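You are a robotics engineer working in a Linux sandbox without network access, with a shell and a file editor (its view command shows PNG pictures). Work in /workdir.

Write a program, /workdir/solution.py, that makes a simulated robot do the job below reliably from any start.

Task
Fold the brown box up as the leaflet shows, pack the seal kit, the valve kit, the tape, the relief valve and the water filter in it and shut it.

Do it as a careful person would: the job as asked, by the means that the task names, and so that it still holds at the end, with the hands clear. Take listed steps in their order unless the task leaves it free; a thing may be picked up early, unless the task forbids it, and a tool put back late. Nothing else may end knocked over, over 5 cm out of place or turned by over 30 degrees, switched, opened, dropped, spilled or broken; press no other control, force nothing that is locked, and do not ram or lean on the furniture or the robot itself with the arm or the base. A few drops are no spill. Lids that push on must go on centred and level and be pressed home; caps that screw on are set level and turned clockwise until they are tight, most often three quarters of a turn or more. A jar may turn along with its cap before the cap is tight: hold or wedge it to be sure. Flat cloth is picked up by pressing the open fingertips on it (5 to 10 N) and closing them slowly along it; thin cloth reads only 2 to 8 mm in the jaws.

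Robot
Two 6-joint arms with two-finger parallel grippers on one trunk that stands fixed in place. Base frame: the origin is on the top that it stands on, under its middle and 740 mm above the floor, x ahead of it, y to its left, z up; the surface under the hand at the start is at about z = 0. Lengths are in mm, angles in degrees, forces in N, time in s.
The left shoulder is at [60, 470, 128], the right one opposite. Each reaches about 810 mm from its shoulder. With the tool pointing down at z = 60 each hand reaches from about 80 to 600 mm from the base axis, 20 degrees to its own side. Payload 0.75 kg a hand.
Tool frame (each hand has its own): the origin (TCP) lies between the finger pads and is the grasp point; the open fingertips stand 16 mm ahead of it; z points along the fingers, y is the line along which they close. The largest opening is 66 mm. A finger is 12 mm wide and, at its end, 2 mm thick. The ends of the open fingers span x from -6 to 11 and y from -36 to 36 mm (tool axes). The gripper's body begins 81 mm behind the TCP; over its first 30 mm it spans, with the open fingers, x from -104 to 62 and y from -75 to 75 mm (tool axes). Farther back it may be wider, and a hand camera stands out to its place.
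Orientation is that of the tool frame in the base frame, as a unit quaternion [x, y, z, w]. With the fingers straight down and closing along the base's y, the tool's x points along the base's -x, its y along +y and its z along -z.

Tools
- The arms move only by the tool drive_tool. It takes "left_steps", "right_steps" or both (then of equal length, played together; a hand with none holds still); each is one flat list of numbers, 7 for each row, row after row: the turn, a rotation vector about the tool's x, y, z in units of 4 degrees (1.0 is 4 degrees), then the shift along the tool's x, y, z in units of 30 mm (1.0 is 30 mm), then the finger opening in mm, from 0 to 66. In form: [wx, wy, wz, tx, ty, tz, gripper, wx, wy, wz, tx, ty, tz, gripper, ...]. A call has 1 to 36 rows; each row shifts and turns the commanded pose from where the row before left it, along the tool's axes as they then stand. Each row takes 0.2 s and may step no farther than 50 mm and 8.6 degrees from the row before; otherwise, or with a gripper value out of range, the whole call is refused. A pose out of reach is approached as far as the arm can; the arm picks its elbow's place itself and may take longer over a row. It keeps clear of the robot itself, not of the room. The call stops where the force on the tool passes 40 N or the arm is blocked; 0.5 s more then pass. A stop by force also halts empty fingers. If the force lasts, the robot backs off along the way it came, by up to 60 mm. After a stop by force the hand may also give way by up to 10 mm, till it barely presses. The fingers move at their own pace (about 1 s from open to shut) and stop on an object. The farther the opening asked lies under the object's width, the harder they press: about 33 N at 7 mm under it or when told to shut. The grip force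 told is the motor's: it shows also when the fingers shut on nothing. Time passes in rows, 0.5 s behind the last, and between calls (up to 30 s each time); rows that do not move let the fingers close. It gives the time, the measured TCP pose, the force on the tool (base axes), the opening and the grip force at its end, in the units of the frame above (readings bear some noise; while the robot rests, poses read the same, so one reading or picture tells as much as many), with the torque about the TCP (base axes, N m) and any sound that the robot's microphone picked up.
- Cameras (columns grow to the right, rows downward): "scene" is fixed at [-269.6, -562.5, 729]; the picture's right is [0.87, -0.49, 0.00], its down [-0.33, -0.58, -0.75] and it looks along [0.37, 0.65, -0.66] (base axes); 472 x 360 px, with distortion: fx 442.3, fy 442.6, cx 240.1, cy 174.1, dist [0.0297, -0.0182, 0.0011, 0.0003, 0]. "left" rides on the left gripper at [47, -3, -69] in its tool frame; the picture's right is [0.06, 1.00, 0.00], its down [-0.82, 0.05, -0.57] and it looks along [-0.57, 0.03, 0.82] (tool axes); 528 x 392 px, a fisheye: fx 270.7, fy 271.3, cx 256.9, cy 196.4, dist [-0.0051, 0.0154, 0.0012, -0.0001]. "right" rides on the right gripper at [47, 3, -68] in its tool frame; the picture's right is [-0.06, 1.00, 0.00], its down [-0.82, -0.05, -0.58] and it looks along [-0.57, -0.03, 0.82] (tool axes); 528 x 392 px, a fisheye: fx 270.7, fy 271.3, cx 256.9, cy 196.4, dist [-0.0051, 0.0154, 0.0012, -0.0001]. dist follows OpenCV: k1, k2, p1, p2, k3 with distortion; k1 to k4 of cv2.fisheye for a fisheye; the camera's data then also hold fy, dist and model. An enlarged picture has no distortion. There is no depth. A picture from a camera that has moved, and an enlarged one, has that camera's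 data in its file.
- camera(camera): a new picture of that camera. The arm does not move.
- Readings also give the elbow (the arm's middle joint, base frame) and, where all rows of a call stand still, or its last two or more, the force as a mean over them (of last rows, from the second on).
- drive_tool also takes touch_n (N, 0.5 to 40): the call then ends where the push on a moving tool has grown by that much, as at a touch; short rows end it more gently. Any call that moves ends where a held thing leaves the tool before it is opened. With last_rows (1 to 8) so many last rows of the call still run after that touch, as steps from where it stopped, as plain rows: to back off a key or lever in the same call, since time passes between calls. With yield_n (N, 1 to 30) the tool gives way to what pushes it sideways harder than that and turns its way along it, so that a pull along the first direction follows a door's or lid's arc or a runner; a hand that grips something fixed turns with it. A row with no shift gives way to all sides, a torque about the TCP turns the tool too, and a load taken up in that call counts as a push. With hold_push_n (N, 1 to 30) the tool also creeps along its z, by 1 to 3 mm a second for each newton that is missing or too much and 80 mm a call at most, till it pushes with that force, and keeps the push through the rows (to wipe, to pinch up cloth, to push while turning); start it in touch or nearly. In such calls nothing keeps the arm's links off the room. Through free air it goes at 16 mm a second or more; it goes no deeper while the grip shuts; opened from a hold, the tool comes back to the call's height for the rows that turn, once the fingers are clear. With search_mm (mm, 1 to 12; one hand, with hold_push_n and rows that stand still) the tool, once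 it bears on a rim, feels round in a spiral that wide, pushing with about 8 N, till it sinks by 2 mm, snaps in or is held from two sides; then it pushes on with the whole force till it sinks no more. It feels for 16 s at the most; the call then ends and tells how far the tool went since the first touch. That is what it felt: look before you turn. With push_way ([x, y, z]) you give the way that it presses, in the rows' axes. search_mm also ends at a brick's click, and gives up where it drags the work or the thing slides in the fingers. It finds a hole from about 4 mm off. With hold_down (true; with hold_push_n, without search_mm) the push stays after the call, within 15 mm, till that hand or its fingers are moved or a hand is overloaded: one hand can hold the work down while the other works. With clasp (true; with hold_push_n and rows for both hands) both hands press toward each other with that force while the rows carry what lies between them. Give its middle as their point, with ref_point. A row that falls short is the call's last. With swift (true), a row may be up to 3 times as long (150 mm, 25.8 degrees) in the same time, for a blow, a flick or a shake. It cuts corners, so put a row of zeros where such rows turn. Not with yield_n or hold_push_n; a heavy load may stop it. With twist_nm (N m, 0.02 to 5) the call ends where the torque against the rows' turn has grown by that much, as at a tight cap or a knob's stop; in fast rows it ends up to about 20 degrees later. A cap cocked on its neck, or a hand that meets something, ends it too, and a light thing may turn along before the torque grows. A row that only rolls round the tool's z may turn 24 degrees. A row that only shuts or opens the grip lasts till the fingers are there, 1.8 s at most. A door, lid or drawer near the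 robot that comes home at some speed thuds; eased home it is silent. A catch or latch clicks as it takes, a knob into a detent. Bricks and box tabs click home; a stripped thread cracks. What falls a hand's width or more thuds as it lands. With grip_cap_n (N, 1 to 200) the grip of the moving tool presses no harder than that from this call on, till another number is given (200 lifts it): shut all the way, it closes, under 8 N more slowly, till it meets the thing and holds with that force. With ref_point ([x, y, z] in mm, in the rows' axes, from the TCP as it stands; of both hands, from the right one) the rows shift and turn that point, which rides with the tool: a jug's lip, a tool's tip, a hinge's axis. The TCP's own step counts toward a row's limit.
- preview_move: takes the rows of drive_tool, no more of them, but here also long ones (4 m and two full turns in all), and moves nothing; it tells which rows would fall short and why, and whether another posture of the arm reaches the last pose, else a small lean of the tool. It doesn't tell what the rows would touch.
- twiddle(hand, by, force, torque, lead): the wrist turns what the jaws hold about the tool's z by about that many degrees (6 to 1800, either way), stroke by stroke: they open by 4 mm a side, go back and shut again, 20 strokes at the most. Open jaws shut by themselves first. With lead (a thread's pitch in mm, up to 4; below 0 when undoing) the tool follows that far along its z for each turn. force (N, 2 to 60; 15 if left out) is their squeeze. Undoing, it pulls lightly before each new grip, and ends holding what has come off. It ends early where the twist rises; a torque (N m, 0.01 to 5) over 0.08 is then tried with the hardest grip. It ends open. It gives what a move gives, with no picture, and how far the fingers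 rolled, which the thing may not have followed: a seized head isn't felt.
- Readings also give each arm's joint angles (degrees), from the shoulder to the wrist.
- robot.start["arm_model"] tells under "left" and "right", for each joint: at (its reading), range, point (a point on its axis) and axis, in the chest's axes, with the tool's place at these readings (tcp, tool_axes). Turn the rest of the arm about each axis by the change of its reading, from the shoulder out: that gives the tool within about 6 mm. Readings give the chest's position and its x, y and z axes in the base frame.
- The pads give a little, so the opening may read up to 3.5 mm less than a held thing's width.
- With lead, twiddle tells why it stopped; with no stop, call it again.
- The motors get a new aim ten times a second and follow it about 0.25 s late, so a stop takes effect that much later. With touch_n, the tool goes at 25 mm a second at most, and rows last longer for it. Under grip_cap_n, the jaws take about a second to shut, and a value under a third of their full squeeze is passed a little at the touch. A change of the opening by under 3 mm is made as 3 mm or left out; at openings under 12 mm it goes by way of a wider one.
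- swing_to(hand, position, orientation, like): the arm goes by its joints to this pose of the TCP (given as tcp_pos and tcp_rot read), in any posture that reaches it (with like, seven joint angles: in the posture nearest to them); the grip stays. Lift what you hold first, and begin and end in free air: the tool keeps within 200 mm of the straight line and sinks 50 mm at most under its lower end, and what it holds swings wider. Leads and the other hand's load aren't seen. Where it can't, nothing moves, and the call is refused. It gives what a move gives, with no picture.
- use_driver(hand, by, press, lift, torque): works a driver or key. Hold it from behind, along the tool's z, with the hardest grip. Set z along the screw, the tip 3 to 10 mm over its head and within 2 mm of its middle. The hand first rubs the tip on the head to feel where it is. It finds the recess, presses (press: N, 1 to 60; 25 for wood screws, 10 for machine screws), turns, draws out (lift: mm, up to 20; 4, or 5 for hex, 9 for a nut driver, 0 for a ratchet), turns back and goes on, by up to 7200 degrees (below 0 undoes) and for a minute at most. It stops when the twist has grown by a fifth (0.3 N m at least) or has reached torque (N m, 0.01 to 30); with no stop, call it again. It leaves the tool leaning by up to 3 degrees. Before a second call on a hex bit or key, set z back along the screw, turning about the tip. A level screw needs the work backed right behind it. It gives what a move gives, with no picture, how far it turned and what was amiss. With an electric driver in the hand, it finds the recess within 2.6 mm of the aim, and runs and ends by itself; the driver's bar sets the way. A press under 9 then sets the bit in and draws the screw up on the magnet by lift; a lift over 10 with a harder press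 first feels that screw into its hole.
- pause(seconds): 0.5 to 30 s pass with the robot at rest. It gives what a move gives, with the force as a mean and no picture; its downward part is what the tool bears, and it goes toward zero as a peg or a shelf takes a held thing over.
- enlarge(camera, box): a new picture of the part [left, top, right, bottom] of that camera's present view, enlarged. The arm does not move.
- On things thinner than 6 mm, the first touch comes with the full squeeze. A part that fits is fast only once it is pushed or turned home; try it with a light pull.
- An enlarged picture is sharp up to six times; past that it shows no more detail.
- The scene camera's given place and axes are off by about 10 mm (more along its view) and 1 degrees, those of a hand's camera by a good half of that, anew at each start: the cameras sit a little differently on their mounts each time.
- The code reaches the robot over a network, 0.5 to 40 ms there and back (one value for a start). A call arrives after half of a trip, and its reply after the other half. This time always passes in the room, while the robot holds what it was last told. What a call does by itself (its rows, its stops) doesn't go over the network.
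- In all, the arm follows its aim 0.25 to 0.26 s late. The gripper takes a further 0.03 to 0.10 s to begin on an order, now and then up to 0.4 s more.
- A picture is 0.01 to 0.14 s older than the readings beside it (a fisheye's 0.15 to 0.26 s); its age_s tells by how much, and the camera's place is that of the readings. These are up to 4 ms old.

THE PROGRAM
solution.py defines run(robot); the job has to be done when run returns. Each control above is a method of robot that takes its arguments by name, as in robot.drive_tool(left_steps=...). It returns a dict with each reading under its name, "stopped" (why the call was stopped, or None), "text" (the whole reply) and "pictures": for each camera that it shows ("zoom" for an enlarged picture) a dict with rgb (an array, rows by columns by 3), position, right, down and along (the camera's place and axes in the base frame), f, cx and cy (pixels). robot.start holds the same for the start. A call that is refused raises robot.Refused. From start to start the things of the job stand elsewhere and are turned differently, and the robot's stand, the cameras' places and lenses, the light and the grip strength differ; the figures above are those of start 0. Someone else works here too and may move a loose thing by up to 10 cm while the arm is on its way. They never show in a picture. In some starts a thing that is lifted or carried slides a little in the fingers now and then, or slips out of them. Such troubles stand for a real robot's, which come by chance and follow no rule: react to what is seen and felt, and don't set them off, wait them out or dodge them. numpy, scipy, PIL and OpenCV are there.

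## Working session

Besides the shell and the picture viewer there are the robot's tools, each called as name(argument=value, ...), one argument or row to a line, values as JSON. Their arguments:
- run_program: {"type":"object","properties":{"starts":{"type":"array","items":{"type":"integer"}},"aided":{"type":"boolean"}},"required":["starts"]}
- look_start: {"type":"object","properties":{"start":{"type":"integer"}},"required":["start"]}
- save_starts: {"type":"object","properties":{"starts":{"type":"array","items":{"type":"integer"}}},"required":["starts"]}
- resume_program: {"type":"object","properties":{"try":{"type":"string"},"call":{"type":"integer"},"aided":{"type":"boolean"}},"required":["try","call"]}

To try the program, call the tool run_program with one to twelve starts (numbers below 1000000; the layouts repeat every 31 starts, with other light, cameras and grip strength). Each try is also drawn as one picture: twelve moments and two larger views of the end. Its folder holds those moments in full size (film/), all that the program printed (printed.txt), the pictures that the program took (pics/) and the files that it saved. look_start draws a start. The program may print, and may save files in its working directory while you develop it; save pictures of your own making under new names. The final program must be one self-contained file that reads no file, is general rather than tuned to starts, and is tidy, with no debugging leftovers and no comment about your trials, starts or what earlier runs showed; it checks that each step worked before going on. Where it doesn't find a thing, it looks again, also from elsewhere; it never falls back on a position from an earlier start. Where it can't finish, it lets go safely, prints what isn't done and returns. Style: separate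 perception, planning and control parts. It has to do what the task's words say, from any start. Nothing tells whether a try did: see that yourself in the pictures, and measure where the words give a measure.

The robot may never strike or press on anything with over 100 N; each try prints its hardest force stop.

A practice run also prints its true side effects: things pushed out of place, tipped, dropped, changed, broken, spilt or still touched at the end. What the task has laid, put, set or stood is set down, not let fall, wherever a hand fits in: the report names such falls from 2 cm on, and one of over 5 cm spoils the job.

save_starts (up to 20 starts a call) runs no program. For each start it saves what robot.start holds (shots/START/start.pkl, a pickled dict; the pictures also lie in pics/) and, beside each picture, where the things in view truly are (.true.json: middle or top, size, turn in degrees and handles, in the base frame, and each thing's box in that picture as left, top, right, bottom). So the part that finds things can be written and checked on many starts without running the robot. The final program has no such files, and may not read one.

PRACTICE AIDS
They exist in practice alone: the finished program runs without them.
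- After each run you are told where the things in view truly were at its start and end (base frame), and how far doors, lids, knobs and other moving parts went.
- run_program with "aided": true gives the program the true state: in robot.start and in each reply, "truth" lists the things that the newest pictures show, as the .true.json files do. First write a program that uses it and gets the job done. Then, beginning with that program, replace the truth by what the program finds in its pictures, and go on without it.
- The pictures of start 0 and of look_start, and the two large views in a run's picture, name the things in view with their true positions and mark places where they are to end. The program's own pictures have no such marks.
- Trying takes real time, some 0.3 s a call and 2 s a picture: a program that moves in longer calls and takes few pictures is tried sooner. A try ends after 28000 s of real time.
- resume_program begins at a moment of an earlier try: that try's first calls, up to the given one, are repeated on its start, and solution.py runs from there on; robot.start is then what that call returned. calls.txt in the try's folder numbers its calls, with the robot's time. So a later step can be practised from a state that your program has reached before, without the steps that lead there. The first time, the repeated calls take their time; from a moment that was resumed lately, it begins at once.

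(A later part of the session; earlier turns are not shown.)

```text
truly, at the start (base frame, mm): brown box middle [84.0, 171.0, 2.0], turned -11.0 degrees; seal kit middle [4.0, -197.0, 22.0], turned 4.0 degrees; brown box inside top [85.0, 173.0, 3.0], turned -11.0 degrees; valve kit middle [15.0, -296.0, 22.0], turned 9.0 degrees; tape middle [104.0, -186.0, 21.0], turned -84.0 degrees; relief valve middle [119.0, -285.0, 23.0], turned -84.0 degrees; water filter middle [198.0, -226.0, 23.0], turned 6.0 degrees; brown box right lid wing middle [244.0, 360.0, 2.0], turned to 0.0 degrees (shut 90.0, open 0.0); spares board middle [94.0, -237.0, 6.0], turned -84.0 degrees; brown box lid flap middle [141.0, 476.0, 2.0], turned to 0.0 degrees (shut 90.0, open 0.0); brown box right back ear middle [235.0, 253.0, 2.0], turned to 0.0 degrees (shut 90.0, open 0.0); brown box lid middle [123.0, 379.0, 2.0], turned to 0.0 degrees (shut 90.0, open 0.0); box leaflet middle [433.0, 94.0, 133.0], turned -82.0 degrees; orange t-shirt middle [617.0, -284.0, 46.0], its own corners (two of the hem, then the upper outer ends) [[518.0, -241.0, 2.0], [550.0, -259.0, 1.0], [520.0, -323.0, 30.0], [520.0, -309.0, 4.0]], the middle of its top edge [675.0, -305.0, 79.0], 12% lying open; brown box back wall middle [104.0, 278.0, 2.0], turned to -0.0 degrees (shut 90.0, open 0.0)
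truly, at the end (base frame, mm): brown box middle [84.0, 174.0, 2.0], turned -11.0 degrees; seal kit middle [4.0, -197.0, 22.0], turned 4.0 degrees; brown box inside top [85.0, 175.0, 3.0], turned -11.0 degrees; valve kit middle [15.0, -296.0, 22.0], turned 9.0 degrees; tape middle [104.0, -186.0, 21.0], turned -84.0 degrees; water filter middle [198.0, -226.0, 23.0], turned 6.0 degrees; brown box right side middle [215.0, 149.0, 2.0], turned to 0.0 degrees (shut 90.0, open 0.0); brown box left side middle [-47.0, 198.0, 2.0], turned to 0.0 degrees (shut 90.0, open 0.0); brown box front wall middle [65.0, 67.0, 2.0], turned to 0.1 degrees (shut 90.0, open 0.0); brown box right front ear middle [195.0, 44.0, 2.0], turned to 0.0 degrees (shut 90.0, open 0.0); brown box back wall middle [104.0, 280.0, 2.0], turned to 0.0 degrees (shut 90.0, open 0.0); brown box right back ear middle [235.0, 255.0, 2.0], turned to 0.0 degrees (shut 90.0, open 0.0); brown box left front ear middle [-66.0, 92.0, 2.0], turned to 0.0 degrees (shut 90.0, open 0.0); brown box wall top middle [59.0, 38.0, 2.0], turned to 0.0 degrees (shut 90.0, open 0.0); brown box left back ear middle [-27.0, 304.0, 2.0], turned to 0.0 degrees (shut 90.0, open 0.0); brown box inner wall middle [54.0, 9.0, 2.0], turned to 0.0 degrees (shut 90.0, open 0.0)
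truly, parts that move: brown box right lid wing turns from 90 (shut) to 0 (open) degrees: 0 at the start, 0 to 0 on the way, 0 at the end; brown box lid flap turns from 90 (shut) to 0 (open) degrees: 0 at the start, 0 to 0 on the way, 0 at the end; brown box right back ear turns from 90 (shut) to 0 (open) degrees: 0 at the start, 0 to 0 on the way, 0 at the end; brown box lid turns from 90 (shut) to 0 (open) degrees: 0 at the start, 0 to 0 on the way, 0 at the end; brown box back wall turns from 90 (shut) to 0 (open) degrees: -0 at the start, -0 to -0 on the way, 0 at the end; brown box right side turns from 90 (shut) to 0 (open) degrees: 0 at the start, 0 to 0 on the way, 0 at the end; brown box front wall turns from 90 (shut) to 0 (open) degrees: -0 at the start, -0 to 0.1 on the way, 0.1 at the end; brown box right front ear turns from 90 (shut) to 0 (open) degrees: -0 at the start, -0 to -0 on the way, 0 at the end
Trying again: a move fell short.
Trying again: a move fell short.
Trying again: a move fell short.
Trying again: a move fell short.

start 443: the program ran to its end; ended at 208 s after 136 calls; force stops 0; side effects: kit box is still touched; picture: runs/073_start443/film.png
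truly, at the start (base frame, mm): brown box middle [73.0, 152.0, 2.0], turned 1.0 degrees; seal kit middle [22.0, -154.0, 22.0], turned 3.0 degrees; valve kit middle [30.0, -253.0, 22.0], turned 8.0 degrees; tape middle [121.0, -145.0, 21.0], turned -85.0 degrees; relief valve middle [135.0, -244.0, 23.0], turned -85.0 degrees; water filter middle [215.0, -187.0, 23.0], turned 5.0 degrees; brown box right lid wing middle [192.0, 368.0, 2.0], turned to 0.0 degrees (shut 90.0, open 0.0); brown box right back ear middle [204.0, 261.0, 2.0], turned to 0.0 degrees (shut 90.0, open 0.0); box leaflet middle [419.0, 118.0, 133.0], turned -97.0 degrees; spares board middle [111.0, -196.0, 6.0], turned -85.0 degrees; orange t-shirt middle [616.0, -284.0, 46.0], its own corners (two of the hem, then the upper outer ends) [[518.0, -241.0, 2.0], [550.0, -260.0, 1.0], [520.0, -324.0, 30.0], [520.0, -309.0, 4.0]], the middle of its top edge [675.0, -305.0, 79.0], 12% lying open; brown box lid middle [70.0, 363.0, 2.0], turned to 0.0 degrees (shut 90.0, open 0.0); brown box right side middle [206.0, 154.0, 2.0], turned to 0.0 degrees (shut 90.0, open 0.0)
truly, at the end (base frame, mm): brown box middle [90.0, 150.0, 2.0], turned 1.0 degrees; seal kit middle [22.0, -154.0, 22.0], turned 3.0 degrees; brown box inside top [90.0, 152.0, 3.0], turned 1.0 degrees; valve kit middle [30.0, -253.0, 22.0], turned 8.0 degrees; tape middle [121.0, -145.0, 21.0], turned -85.0 degrees; relief valve middle [135.0, -244.0, 23.0], turned -85.0 degrees; water filter middle [215.0, -187.0, 23.0], turned 5.0 degrees; brown box right side middle [223.0, 153.0, 2.0], turned to 0.2 degrees (shut 90.0, open 0.0); brown box left side middle [-43.0, 148.0, 2.0], turned to 0.2 degrees (shut 90.0, open 0.0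); brown box front wall middle [91.0, 42.0, 2.0], turned to 0.1 degrees (shut 90.0, open 0.0); brown box right front ear middle [224.0, 45.0, 2.0], turned to 0.0 degrees (shut 90.0, open 0.0); brown box back wall middle [88.0, 259.0, 2.0], turned to 0.0 degrees (shut 90.0, open 0.0); brown box right back ear middle [221.0, 260.0, 2.0], turned to 0.2 degrees (shut 90.0, open 0.0); brown box left front ear middle [-42.0, 41.0, 2.0], turned to -0.0 degrees (shut 90.0, open 0.0); brown box wall top middle [92.0, 12.0, 2.0], turned to -0.0 degrees (shut 90.0, open 0.0); brown box left back ear middle [-45.0, 256.0, 2.0], turned to 0.2 degrees (shut 90.0, open 0.0)
truly, parts that move: brown box right lid wing turns from 90 (shut) to 0 (open) degrees: 0 at the start, 0 to 0 on the way, 0 at the end; brown box right back ear turns from 90 (shut) to 0 (open) degrees: 0 at the start, 0 to 0.2 on the way, 0.2 at the end; brown box lid turns from 90 (shut) to 0 (open) degrees: 0 at the start, -0.1 to 0 on the way, 0 at the end; brown box right side turns from 90 (shut) to 0 (open) degrees: 0 at the start, 0 to 0.2 on the way, 0.2 at the end; brown box back wall turns from 90 (shut) to 0 (open) degrees: -0 at the start, -0 to 0.1 on the way, 0 at the end; brown box right front ear turns from 90 (shut) to 0 (open) degrees: -0 at the start, -0 to -0 on the way, 0 at the end; brown box front wall turns from 90 (shut) to 0 (open) degrees: -0 at the start, -0 to 0.1 on the way, 0.1 at the end; brown box left back ear turns from 90 (shut) to 0 (open) degrees: 0 at the start, 0 to 0.2 on the way, 0.2 at the end
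Trying again: a move fell short.
Trying again: a move fell short.
Trying again: a move fell short.
Trying again: a move fell short.

start 448: the program ran to its end; ended at 911 s after 578 calls; force stops 0; side effects: none; picture: runs/073_start448/film.png
truly, at the start (base frame, mm): brown box middle [74.0, 165.0, 2.0], turned 14.0 degrees; seal kit middle [34.0, -153.0, 22.0], turned -4.0 degrees; brown box inside top [74.0, 166.0, 3.0], turned 14.0 degrees; valve kit middle [32.0, -253.0, 22.0], turned 1.0 degrees; tape middle [134.0, -155.0, 21.0], turned -92.0 degrees; relief valve middle [137.0, -255.0, 23.0], turned -92.0 degrees; water filter middle [223.0, -208.0, 23.0], turned -2.0 degrees; brown box right lid wing middle [141.0, 403.0, 2.0], turned to 0.0 degrees (shut 90.0, open 0.0); brown box right back ear middle [177.0, 301.0, 2.0], turned to 0.0 degrees (shut 90.0, open 0.0); orange t-shirt middle [616.0, -284.0, 46.0], its own corners (two of the hem, then the upper outer ends) [[518.0, -241.0, 2.0], [550.0, -260.0, 1.0], [520.0, -324.0, 30.0], [520.0, -309.0, 4.0]], the middle of its top edge [675.0, -305.0, 79.0], 12% lying open; brown box right side middle [203.0, 197.0, 2.0], turned to 0.0 degrees (shut 90.0, open 0.0); spares board middle [118.0, -205.0, 6.0], turned -92.0 degrees; box leaflet middle [390.0, 50.0, 133.0], turned -89.0 degrees; brown box lid middle [23.0, 369.0, 2.0], turned to 0.0 degrees (shut 90.0, open 0.0)
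truly, at the end (base frame, mm): brown box middle [177.0, 27.0, 2.0], turned 3.0 degrees; spares board middle [118.0, -205.0, 6.0], turned -92.0 degrees; brown box back wall middle [172.0, 109.0, 28.0], turned to 87.8 degrees (shut 90.0, open 0.0); brown box wall top middle [181.0, -52.0, 55.0], turned to 78.3 degrees (shut 90.0, open 0.0); brown box lid middle [176.0, 34.0, 51.0], turned to 94.6 degrees (shut 90.0, open 0.0); brown box front wall middle [181.0, -55.0, 28.0], turned to 89.6 degrees (shut 90.0, open 0.0); brown box inner wall middle [181.0, -48.0, 30.0], turned to 100.8 degrees (shut 90.0, open 0.0); box leaflet middle [390.0, 50.0, 133.0], turned -89.0 degrees; brown box right side middle [282.0, 32.0, 28.0], turned to 91.2 degrees (shut 90.0, open 0.0); brown box left lid wing middle [79.0, 26.0, 31.0], turned to 101.6 degrees (shut 90.0, open 0.0); brown box left side middle [70.0, 21.0, 28.0], turned to 90.3 degrees (shut 90.0, open 0.0)
truly, parts that move: brown box right lid wing turns from 90 (shut) to 0 (open) degrees: 0 at the start, -0.3 to 172 on the way, 101.6 at the end; brown box right back ear turns from 90 (shut) to 0 (open) degrees: 0 at the start, -70.6 to 155.6 on the way, 89.5 at the end; brown box right side turns from 90 (shut) to 0 (open) degrees: 0 at the start, 0 to 158.5 on the way, 91.2 at the end; brown box lid turns from 90 (shut) to 0 (open) degrees: 0 at the start, -0.7 to 94.6 on the way, 94.6 at the end; brown box back wall turns from 90 (shut) to 0 (open) degrees: -0 at the start, -1 to 90.5 on the way, 87.8 at the end; brown box right front ear turns from 90 (shut) to 0 (open) degrees: -0 at the start, -70.6 to 152.2 on the way, 89.6 at the end; brown box front wall turns from 90 (shut) to 0 (open) degrees: -0 at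 the start, -1.4 to 90.4 on the way, 89.6 at the end; brown box wall top turns from 90 (shut) to 0 (open) degrees: -0 at the start, -0.3 to 97.4 on the way, 78.3 at the end

start 454: the program ran to its end; ended at 911 s after 582 calls; force stops 0; side effects: none; picture: runs/073_start454/film.png
truly, at the start (base frame, mm): brown box middle [69.0, 187.0, 2.0], turned -9.0 degrees; seal kit middle [35.0, -162.0, 22.0], turned -5.0 degrees; brown box inside top [69.0, 189.0, 3.0], turned -9.0 degrees; valve kit middle [29.0, -262.0, 22.0], turned 0.0 degrees; tape middle [135.0, -168.0, 21.0], turned -93.0 degrees; relief valve middle [134.0, -268.0, 23.0], turned -93.0 degrees; water filter middle [222.0, -222.0, 23.0], turned -3.0 degrees; brown box right lid wing middle [224.0, 379.0, 2.0], turned to 0.0 degrees (shut 90.0, open 0.0); brown box right back ear middle [217.0, 272.0, 2.0], turned to 0.0 degrees (shut 90.0, open 0.0); brown box lid flap middle [119.0, 493.0, 2.0], turned to 0.0 degrees (shut 90.0, open 0.0); spares board middle [117.0, -217.0, 6.0], turned -93.0 degrees; brown box lid middle [103.0, 396.0, 2.0], turned to 0.0 degrees (shut 90.0, open 0.0); box leaflet middle [409.0, 104.0, 133.0], turned -94.0 degrees; orange t-shirt middle [616.0, -284.0, 46.0], its own corners (two of the hem, then the upper outer ends) [[518.0, -241.0, 2.0], [550.0, -260.0, 1.0], [520.0, -324.0, 30.0], [520.0, -309.0, 4.0]], the middle of its top edge [675.0, -305.0, 79.0], 12% lying open; brown box back wall middle [86.0, 294.0, 2.0], turned to -0.0 degrees (shut 90.0, open 0.0)
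truly, at the end (base frame, mm): spares board middle [117.0, -217.0, 6.0], turned -93.0 degrees; brown box back wall middle [176.0, 109.0, 28.0], turned to 87.8 degrees (shut 90.0, open 0.0); brown box wall top middle [180.0, -52.0, 55.0], turned to 78.4 degrees (shut 90.0, open 0.0); brown box left back ear middle [99.0, 103.0, 27.0], turned to 90.0 degrees (shut 90.0, open 0.0); brown box lid middle [178.0, 33.0, 53.0], turned to 93.5 degrees (shut 90.0, open 0.0); brown box front wall middle [180.0, -55.0, 28.0], turned to 89.6 degrees (shut 90.0, open 0.0); brown box inner wall middle [180.0, -48.0, 30.0], turned to 100.7 degrees (shut 90.0, open 0.0); brown box lid flap middle [180.0, -44.0, 29.0], turned to 86.3 degrees (shut 90.0, open 0.0); box leaflet middle [410.0, 104.0, 133.0], turned -94.0 degrees; brown box right lid wing middle [275.0, 33.0, 33.0], turned to 101.7 degrees (shut 90.0, open 0.0); brown box right side middle [284.0, 29.0, 28.0], turned to 91.1 degrees (shut 90.0, open 0.0); brown box left lid wing middle [80.0, 28.0, 33.0], turned to 101.7 degrees (shut 90.0, open 0.0); brown box left side middle [72.0, 24.0, 28.0], turned to 91.1 degrees (shut 90.0, open 0.0)
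truly, parts that move: brown box right lid wing turns from 90 (shut) to 0 (open) degrees: 0 at the start, 0 to 172 on the way, 101.7 at the end; brown box right back ear turns from 90 (shut) to 0 (open) degrees: 0 at the start, -68.9 to 154.1 on the way, 90 at the end; brown box lid flap turns from 90 (shut) to 0 (open) degrees: 0 at the start, -25 to 125.2 on the way, 86.3 at the end; brown box lid turns from 90 (shut) to 0 (open) degrees: 0 at the start, -0.7 to 93.5 on the way, 93.5 at the end; brown box back wall turns from 90 (shut) to 0 (open) degrees: -0 at the start, -1.3 to 90.5 on the way, 87.8 at the end; brown box right side turns from 90 (shut) to 0 (open) degrees: 0 at the start, 0 to 158.3 on the way, 91.1 at the end; brown box right front ear turns from 90 (shut) to 0 (open) degrees: -0 at the start, -69 to 153.4 on the way, 89.6 at the end; brown box front wall turns from 90 (shut) to 0 (open) degrees: -0 at the start, -1.7 to 90.4 on the way, 89.6 at the end

start 461: the program ran to its end; ended at 194 s after 129 calls; force stops 0; side effects: kit box is still touched; picture: runs/073_start461/film.png
truly, at the start (base frame, mm): brown box middle [74.0, 145.0, 2.0], turned 0.0 degrees; seal kit middle [0.0, -156.0, 22.0], turned 2.0 degrees; brown box inside top [74.0, 147.0, 3.0], turned 0.0 degrees; valve kit middle [7.0, -256.0, 22.0], turned 7.0 degrees; tape middle [100.0, -149.0, 21.0], turned -86.0 degrees; relief valve middle [112.0, -248.0, 23.0], turned -86.0 degrees; water filter middle [193.0, -192.0, 23.0], turned 4.0 degrees; box leaflet middle [410.0, 103.0, 133.0], turned -84.0 degrees; brown box right front ear middle [207.0, 38.0, 2.0], turned to -0.0 degrees (shut 90.0, open 0.0); brown box right side middle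 [207.0, 146.0, 2.0], turned to 0.0 degrees (shut 90.0, open 0.0); brown box inner wall middle [75.0, -22.0, 2.0], turned to -0.0 degrees (shut 90.0, open 0.0); brown box wall top middle [75.0, 7.0, 2.0], turned to -0.0 degrees (shut 90.0, open 0.0); brown box front wall middle [74.0, 37.0, 2.0], turned to -0.0 degrees (shut 90.0, open 0.0); spares board middle [89.0, -200.0, 6.0], turned -86.0 degrees; brown box right back ear middle [207.0, 253.0, 2.0], turned to 0.0 degrees (shut 90.0, open 0.0); brown box back wall middle [74.0, 254.0, 2.0], turned to -0.0 degrees (shut 90.0, open 0.0)
truly, at the end (base frame, mm): brown box middle [73.0, 146.0, 2.0], turned 0.0 degrees; seal kit middle [0.0, -156.0, 22.0], turned 2.0 degrees; brown box inside top [73.0, 147.0, 3.0], turned 0.0 degrees; valve kit middle [7.0, -256.0, 22.0], turned 7.0 degrees; tape middle [100.0, -149.0, 21.0], turned -86.0 degrees; relief valve middle [112.0, -248.0, 23.0], turned -86.0 degrees; water filter middle [193.0, -192.0, 23.0], turned 4.0 degrees; brown box right side middle [207.0, 146.0, 2.0], turned to 0.0 degrees (shut 90.0, open 0.0); brown box left side middle [-60.0, 145.0, 2.0], turned to 0.0 degrees (shut 90.0, open 0.0); brown box front wall middle [74.0, 37.0, 2.0], turned to 0.0 degrees (shut 90.0, open 0.0); brown box back wall middle [73.0, 254.0, 2.0], turned to 0.0 degrees (shut 90.0, open 0.0); brown box right back ear middle [206.0, 254.0, 2.0], turned to 0.0 degrees (shut 90.0, open 0.0); brown box right front ear middle [207.0, 39.0, 2.0], turned to 0.0 degrees (shut 90.0, open 0.0); brown box left front ear middle [-59.0, 37.0, 2.0], turned to 0.0 degrees (shut 90.0, open 0.0); brown box left back ear middle [-60.0, 253.0, 2.0], turned to 0.0 degrees (shut 90.0,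 open 0.0); brown box wall top middle [74.0, 7.0, 2.0], turned to -0.0 degrees (shut 90.0, open 0.0)
truly, parts that move: brown box right front ear turns from 90 (shut) to 0 (open) degrees: -0 at the start, -0 to -0 on the way, 0 at the end; brown box right side turns from 90 (shut) to 0 (open) degrees: 0 at the start, 0 to 0 on the way, 0 at the end; brown box inner wall turns from 90 (shut) to 0 (open) degrees: -0 at the start, -0 to -0 on the way, -0 at the end; brown box wall top turns from 90 (shut) to 0 (open) degrees: -0 at the start, -0 to -0 on the way, -0 at the end; brown box front wall turns from 90 (shut) to 0 (open) degrees: -0 at the start, -0 to -0 on the way, 0 at the end; brown box right back ear turns from 90 (shut) to 0 (open) degrees: 0 at the start, 0 to 0 on the way, 0 at the end; brown box back wall turns from 90 (shut) to 0 (open) degrees: -0 at the start, -0 to -0 on the way, 0 at the end; brown box right lid wing turns from 90 (shut) to 0 (open) degrees: 0 at the start, 0 to 0 on the way, 0 at the end
Trying again: a move fell short.
Trying again: a move fell short.
Trying again: a move fell short.
Trying again: a move fell short.

start 462: the program ran to its end; ended at 1012 s after 631 calls; force stops 0; side effects: none; picture: runs/073_start462/film.png
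truly, at the start (base frame, mm): brown box middle [43.0, 183.0, 2.0], turned -5.0 degrees; seal kit middle [4.0, -207.0, 22.0], turned 8.0 degrees; brown box inside top [43.0, 184.0, 3.0], turned -5.0 degrees; valve kit middle [21.0, -305.0, 22.0], turned 13.0 degrees; tape middle [102.0, -189.0, 21.0], turned -80.0 degrees; relief valve middle [124.0, -287.0, 23.0], turned -80.0 degrees; water filter middle [199.0, -223.0, 23.0], turned 10.0 degrees; box leaflet middle [430.0, 119.0, 133.0], turned -75.0 degrees; brown box right front ear middle [167.0, 64.0, 2.0], turned to -0.0 degrees (shut 90.0, open 0.0); brown box right side middle [176.0, 171.0, 2.0], turned to 0.0 degrees (shut 90.0, open 0.0); brown box inner wall middle [29.0, 16.0, 2.0], turned to -0.0 degrees (shut 90.0, open 0.0); brown box wall top middle [32.0, 45.0, 2.0], turned to -0.0 degrees (shut 90.0, open 0.0); brown box front wall middle [34.0, 75.0, 2.0], turned to -0.0 degrees (shut 90.0, open 0.0); brown box right back ear middle [185.0, 279.0, 2.0], turned to 0.0 degrees (shut 90.0, open 0.0); spares board middle [96.0, -241.0, 6.0], turned -80.0 degrees; brown box back wall middle [52.0, 290.0, 2.0], turned to -0.0 degrees (shut 90.0, open 0.0)
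truly, at the end (base frame, mm): brown box middle [188.0, 28.0, 2.0], turned 3.0 degrees; brown box back wall middle [183.0, 110.0, 28.0], turned to 87.8 degrees (shut 90.0, open 0.0); spares board middle [96.0, -241.0, 6.0], turned -80.0 degrees; brown box wall top middle [193.0, -51.0, 55.0], turned to 79.2 degrees (shut 90.0, open 0.0); brown box lid middle [188.0, 35.0, 51.0], turned to 94.6 degrees (shut 90.0, open 0.0); brown box front wall middle [193.0, -54.0, 28.0], turned to 89.6 degrees (shut 90.0, open 0.0); brown box inner wall middle [193.0, -47.0, 30.0], turned to 99.8 degrees (shut 90.0, open 0.0); box leaflet middle [430.0, 119.0, 133.0], turned -75.0 degrees; brown box lid flap middle [193.0, -42.0, 26.0], turned to 85.2 degrees (shut 90.0, open 0.0); brown box right side middle [294.0, 34.0, 28.0], turned to 91.2 degrees (shut 90.0, open 0.0); brown box left lid wing middle [91.0, 26.0, 31.0], turned to 101.8 degrees (shut 90.0, open 0.0); brown box left side middle [83.0, 21.0, 28.0], turned to 91.3 degrees (shut 90.0, open 0.0)
truly, parts that move: brown box right front ear turns from 90 (shut) to 0 (open) degrees: -0 at the start, -68.7 to 151.5 on the way, 89.6 at the end; brown box right side turns from 90 (shut) to 0 (open) degrees: 0 at the start, 0 to 157.9 on the way, 91.2 at the end; brown box inner wall turns from 90 (shut) to 0 (open) degrees: -0 at the start, -1.6 to 109.5 on the way, 99.8 at the end; brown box wall top turns from 90 (shut) to 0 (open) degrees: -0 at the start, -0.1 to 97.6 on the way, 79.2 at the end; brown box front wall turns from 90 (shut) to 0 (open) degrees: -0 at the start, -2.8 to 90.5 on the way, 89.6 at the end; brown box right back ear turns from 90 (shut) to 0 (open) degrees: 0 at the start, -68.6 to 156.9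 on the way, 89.5 at the end; brown box back wall turns from 90 (shut) to 0 (open) degrees: -0 at the start, -1.3 to 90.5 on the way, 87.8 at the end; brown box right lid wing turns from 90 (shut) to 0 (open) degrees: 0 at the start, -0.7 to 172 on the way, 101.8 at the end
Trying again: a move fell short.
```

```bash
cd /workdir && cp -r src src_v9 && wc -l src/*.py && for s in 437 439 443 461; do echo == $s; head -c 2500 runs/073_start$s/out.txt; done
```

```text
   141 src/a_geometry.py
   226 src/b_models.py
   477 src/c_perception.py
   479 src/e_planning.py
   232 src/f_control.py
   286 src/g_cell.py
   723 src/h_job.py
  2564 total
== 437
calib [163, 99, 186, 57, 86, 214, 165, 147, 131, 84] 0.24
ready [-5.2 -2.8  0.2] ('leaflet', array([-1.3, -1.5, -0.1])) ('board', array([-2. ,  1.6,  0.7]))
CHECKPOINT cal call 28 t 52.0 [88 169 15] 
draw 16.7 [ 62.  166.2  15.2]
meas #33 t56 [-0.8 -0.3 -0. ]
drawn  #35 l (-17.1 55.9 4.8) e(2.1 -1.7 1.0) F(8 1 15) g64 [71 169 15] 
meas #40 t64 [ 0.2 -0.7 -0.3]
pair 5.6 16.8 4.0
meas #46 t72 [-0.4 -0.8 -0.3]
  ! ["right hand out of reach, approached as far as the arm can: row 9 (row 9: the arm would meet the robot's body; short by 4.0 mm and 1.0 degrees)"]
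  ! ["right hand out of reach, approached as far as the arm can: row 1 (row 1: the arm would meet the robot's body; short by 6.0 mm and 1.0 degrees)"]
  ! ["right hand out of reach, approached as far as the arm can: row 1 (row 1: the arm would meet the robot's body; short by 5.0 mm and 1.0 degrees)"]
TROUBLE #50 a move fell short | play < play < follow < shift < bear_down < lift_side < fold_side [68 169 15] 
meas #59 t86 [-0.1 -0.1  0.7] rs -0/0
pair 6.9 17.7 5.5
meas #67 t92 [-0.6 -0.3  0.6]
  ! ["right hand out of reach, approached as far as the arm can: row 1 (row 1: the arm would meet the robot's body; short by 6.0 mm and 1.0 degrees)"]
  ! ["right hand out of reach, approached as far as the arm can: row 1 (row 1: the arm would meet the robot's body; short by 6.0 mm and 1.0 degrees)"]
TROUBLE #71 a move fell short | play < play < follow < shift < bear_down < lift_side < fold_side [68 170 14] 
meas #80 t105 [-0.4 -0.5  0.6] rs -0/0
pair 5.1 16.7 3.4
meas #89 t120 [-0.9 -0.6  0.5]
  ! ["right hand out of reach, approached as far as the arm can: row 9 (row 9: the arm would meet the robot's body; short by 7.0 mm and 1.0 degrees)"]
  ! ["right hand out of reach, approached as far as the arm can: row 1 (row 1: the arm would meet the robot's body; short by 5.0 mm and 1.0 degrees)"]
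  ! ["right hand out of reach, approached as far as the arm can: row 1 (row 1: the arm would meet the robot's body; short by 7.0 mm and 1.0 degrees)"]
TROUBLE #93 a move fell short | play < play < follow < shift < bear_down < lift_side < fold_side [68 171 14] 
meas #102 t133 [-0.5 -0.2  0.6] rs -1/0
pair 5.0 16.7 3.3
meas #111 t148 [-1.  -0.4  0.5]
  ! ["right hand out of reach, approached as far as the arm can: row 8 (row 8: the arm would meet the robot's body; short by 4.0 mm and 0.0 degrees)"]
  ! ["right hand out of reach, approached as far as the arm can: row 1 (row 1: the arm would meet the robot's body; short by 8.0 mm and == 439
calib [74, 93, 82, 94, 88, 45, 165, 161, 128] 0.19
ready [3.7 0.4 0.3] ('leaflet', array([5.8, 0.1, 0.5])) ('board', array([  3.5,   0.8, 180.2]))
CHECKPOINT cal call 32 t 73.2 [84 171 -11] 
pair 4.7 15.8 2.7
meas #39 t86 [-0.6 -0.9  0. ]
  ! ["right hand out of reach, approached as far as the arm can: row 7 (row 7: the arm would meet the robot's body; short by 9.0 mm and 1.0 degrees)"]
  ! ["right hand out of reach, approached as far as the arm can: row 1 (row 1: the arm would meet the robot's body; short by 8.0 mm and 1.0 degrees)"]
TROUBLE #41 a move fell short | play < play < follow < hold < take_stand < _dts < lift_side < fold_side [84 171 -11] 
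meas #50 t98 [-0.9 -1.5 -0. ] rs 1/0
pair 5.7 17.7 3.6
meas #58 t104 [-1.  -1.4 -0. ]
  ! ["right hand out of reach, approached as far as the arm can: row 2 (row 2: the arm would meet the robot's body; short by 7.0 mm and 1.0 degrees)"]
  ! ["right hand out of reach, approached as far as the arm can: row 1 (row 1: the arm would meet the robot's body; short by 7.0 mm and 1.0 degrees)"]
TROUBLE #62 a move fell short | play < play < follow < shift < bear_down < lift_side < fold_side [84 170 -11] 
meas #71 t119 [-0.4 -1.   0.1] rs 0/0
pair 4.3 15.8 2.2
meas #81 t139 [-0.5 -1.2  0. ]
  ! ["right hand out of reach, approached as far as the arm can: row 7 (row 7: the arm would meet the robot's body; short by 8.0 mm and 1.0 degrees)"]
  ! ["right hand out of reach, approached as far as the arm can: row 1 (row 1: the arm would meet the robot's body; short by 7.0 mm and 1.0 degrees)"]
TROUBLE #83 a move fell short | play < play < follow < hold < take_stand < _dts < lift_side < fold_side [84 171 -11] 
meas #92 t151 [-0.6 -1.8  0.1] rs 1/0
pair 4.4 15.8 2.3
meas #102 t171 [-0.7 -1.8  0.1]
  ! ["right hand out of reach, approached as far as the arm can: row 8 (row 8: the arm would meet the robot's body; short by 6.0 mm and 1.0 degrees)"]
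  ! ["right hand out of reach, approached as far as the arm can: row 1 (row 1: the arm would meet the robot's body; short by 8.0 mm and 1.0 degrees)"]
TROUBLE #104 a move fell short | play < play < follow < hold < take_stand < _dts < lift_side < fold_side [84 173 -11] 
meas #113 t184 [-0.4 -1.6  0. ] rs 1/0
pair 4.8 15.8 2.7
meas #123 t204 [-0.5 -1.6  0. ]
  ! ["right hand out of reach, approached as far as the arm can: row 6 (row 6: the arm would meet the robot's body; short by 7.0 mm and 1.0 degrees)"]
  ! ["right hand out of reach, approached as far as the arm can: row 1 (row 1: the arm== 443
calib [183, 175, 140, 57, 112, 65, 100, 191, 176, 122] 0.22
ready [ 4.3 -1.2 -0.7] ('leaflet', array([ 5. , -3.1,  0.1])) ('board', array([  0.2,  -0.9, 179.7]))
CHECKPOINT cal call 34 t 78.9 [73 152 1] 
draw 16.8 [ 94.  150.8   0.3]
meas #39 t83 [-0.1 -1.3 -0. ]
drawn  #41 l (16.3 51.0 4.9) e(-0.5 -2.3 1.1) F(-7 4 13) g65 [88 150 1] 
meas #46 t90 [-0.2 -1.   0.2]
pair 10.1 15.5 8.9
meas #53 t103 [-0.3 -1.3  0.2]
  ! ["right hand out of reach, approached as far as the arm can: row 7 (row 7: the arm would meet the robot's body; short by 6.0 mm and 1.0 degrees)"]
  ! ["right hand out of reach, approached as far as the arm can: row 1 (row 1: the arm would meet the robot's body; short by 7.0 mm and 1.0 degrees)"]
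TROUBLE #55 a move fell short | play < play < follow < hold < take_stand < _dts < lift_side < fold_side [90 149 1] 
meas #64 t115 [ 0.5 -1.2  0.1] rs 1/0
pair 12.3 17.7 11.3
meas #72 t120 [ 0.4 -1.4  0.1]
  ! ["right hand out of reach, approached as far as the arm can: row 9 (row 9: the arm would meet the robot's body; short by 7.0 mm and 1.0 degrees)"]
  ! ["right hand out of reach, approached as far as the arm can: row 1 (row 1: the arm would meet the robot's body; short by 7.0 mm and 1.0 degrees)"]
  ! ["right hand out of reach, approached as far as the arm can: row 1 (row 1: the arm would meet the robot's body; short by 7.0 mm and 1.0 degrees)"]
TROUBLE #76 a move fell short | play < play < follow < shift < bear_down < lift_side < fold_side [90 149 1] 
meas #85 t134 [-0.3 -0.9  0. ] rs 1/0
pair 11.2 15.7 10.1
meas #94 t150 [-0.3 -1.2  0.1]
  ! ["right hand out of reach, approached as far as the arm can: row 8 (row 8: the arm would meet the robot's body; short by 7.0 mm and 1.0 degrees)"]
  ! ["right hand out of reach, approached as far as the arm can: row 1 (row 1: the arm would meet the robot's body; short by 7.0 mm and 1.0 degrees)"]
TROUBLE #96 a move fell short | play < play < follow < hold < take_stand < _dts < lift_side < fold_side [90 150 1] 
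meas #105 t162 [-0.2 -0.9  0. ] rs 1/0
pair 11.2 15.7 10.1
meas #114 t177 [-0.3 -1.3  0.1]
  ! ["right hand out of reach, approached as far as the arm can: row 8 (row 8: the arm would meet the robot's body; short by 7.0 mm and 1.0 degrees)"]
  ! ["right hand out of reach, approached as far as the arm can: row 1 (row 1: the arm would meet the robot's body; short by 7.0 mm and 1.0 degrees)"]
TROUBLE #116 a move fell short | play < play < follow < hold < take_stand < _dts < lift_side < fold_side [90 150 1== 461
calib [134, 108, 87, 112, 56, 103, 97, 151, 53, 96] 0.18
ready [-1.3  0.3  0.2] ('leaflet', array([-0.6,  1.2,  0.8])) ('board', array([ -1.5,   1.2, 180.2]))
CHECKPOINT cal call 31 t 69.4 [74 145 0] 
pair 3.1 15.6 6.3
meas #37 t78 [-0.1 -1.3  0. ]
  ! ["right hand out of reach, approached as far as the arm can: row 1 (row 1: the arm would meet the robot's body; short by 5.0 mm and 1.0 degrees)"]
  ! ["right hand out of reach, approached as far as the arm can: row 1 (row 1: the arm would meet the robot's body; short by 5.0 mm and 1.0 degrees)"]
  ! ["right hand out of reach, approached as far as the arm can: row 1 (row 1: the arm would meet the robot's body; short by 6.0 mm and 1.0 degrees)"]
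TROUBLE #42 a move fell short | play < play < play < follow < shift < bear_down < lift_side < fold_side [74 144 0] 
meas #51 t93 [-0.3 -1.7 -0.1] rs 0/0
pair 3.2 17.7 7.5
meas #59 t99 [-0.4 -1.8 -0.1]
  ! ["right hand out of reach, approached as far as the arm can: row 2 (row 2: the arm would meet the robot's body; short by 5.0 mm and 1.0 degrees)"]
  ! ["right hand out of reach, approached as far as the arm can: row 1 (row 1: the arm would meet the robot's body; short by 6.0 mm and 1.0 degrees)"]
TROUBLE #63 a move fell short | play < play < follow < shift < bear_down < lift_side < fold_side [74 145 0] 
meas #72 t113 [-0.2 -1.2 -0.1] rs 0/0
pair 2.8 15.6 5.9
meas #81 t129 [-0.3 -1.3 -0. ]
  ! ["right hand out of reach, approached as far as the arm can: row 1 (row 1: the arm would meet the robot's body; short by 7.0 mm and 1.0 degrees)"]
  ! ["right hand out of reach, approached as far as the arm can: row 1 (row 1: the arm would meet the robot's body; short by 8.0 mm and 1.0 degrees)"]
TROUBLE #85 a move fell short | play < play < follow < shift < bear_down < lift_side < fold_side [74 145 0] 
meas #94 t142 [-0.3 -1.5 -0.1] rs -0/0
pair 2.9 15.6 5.9
meas #103 t158 [-0.4 -1.5 -0.1]
  ! ["right hand out of reach, approached as far as the arm can: row 2 (row 2: the arm would meet the robot's body; short by 6.0 mm and 1.0 degrees)"]
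  ! ["right hand out of reach, approached as far as the arm can: row 1 (row 1: the arm would meet the robot's body; short by 6.0 mm and 1.0 degrees)"]
TROUBLE #107 a move fell short | play < play < follow < shift < bear_down < lift_side < fold_side [74 146 0] 
meas #116 t172 [ 0.4 -2.3  0. ] rs 0/0
pair 3.1 15.6 5.8
meas #125 t188 [ 0.4 -2.2  0.1]
  ! ["right hand out of reach, approached as far as the arm can: row 1 (row 1: the arm would meet 
```

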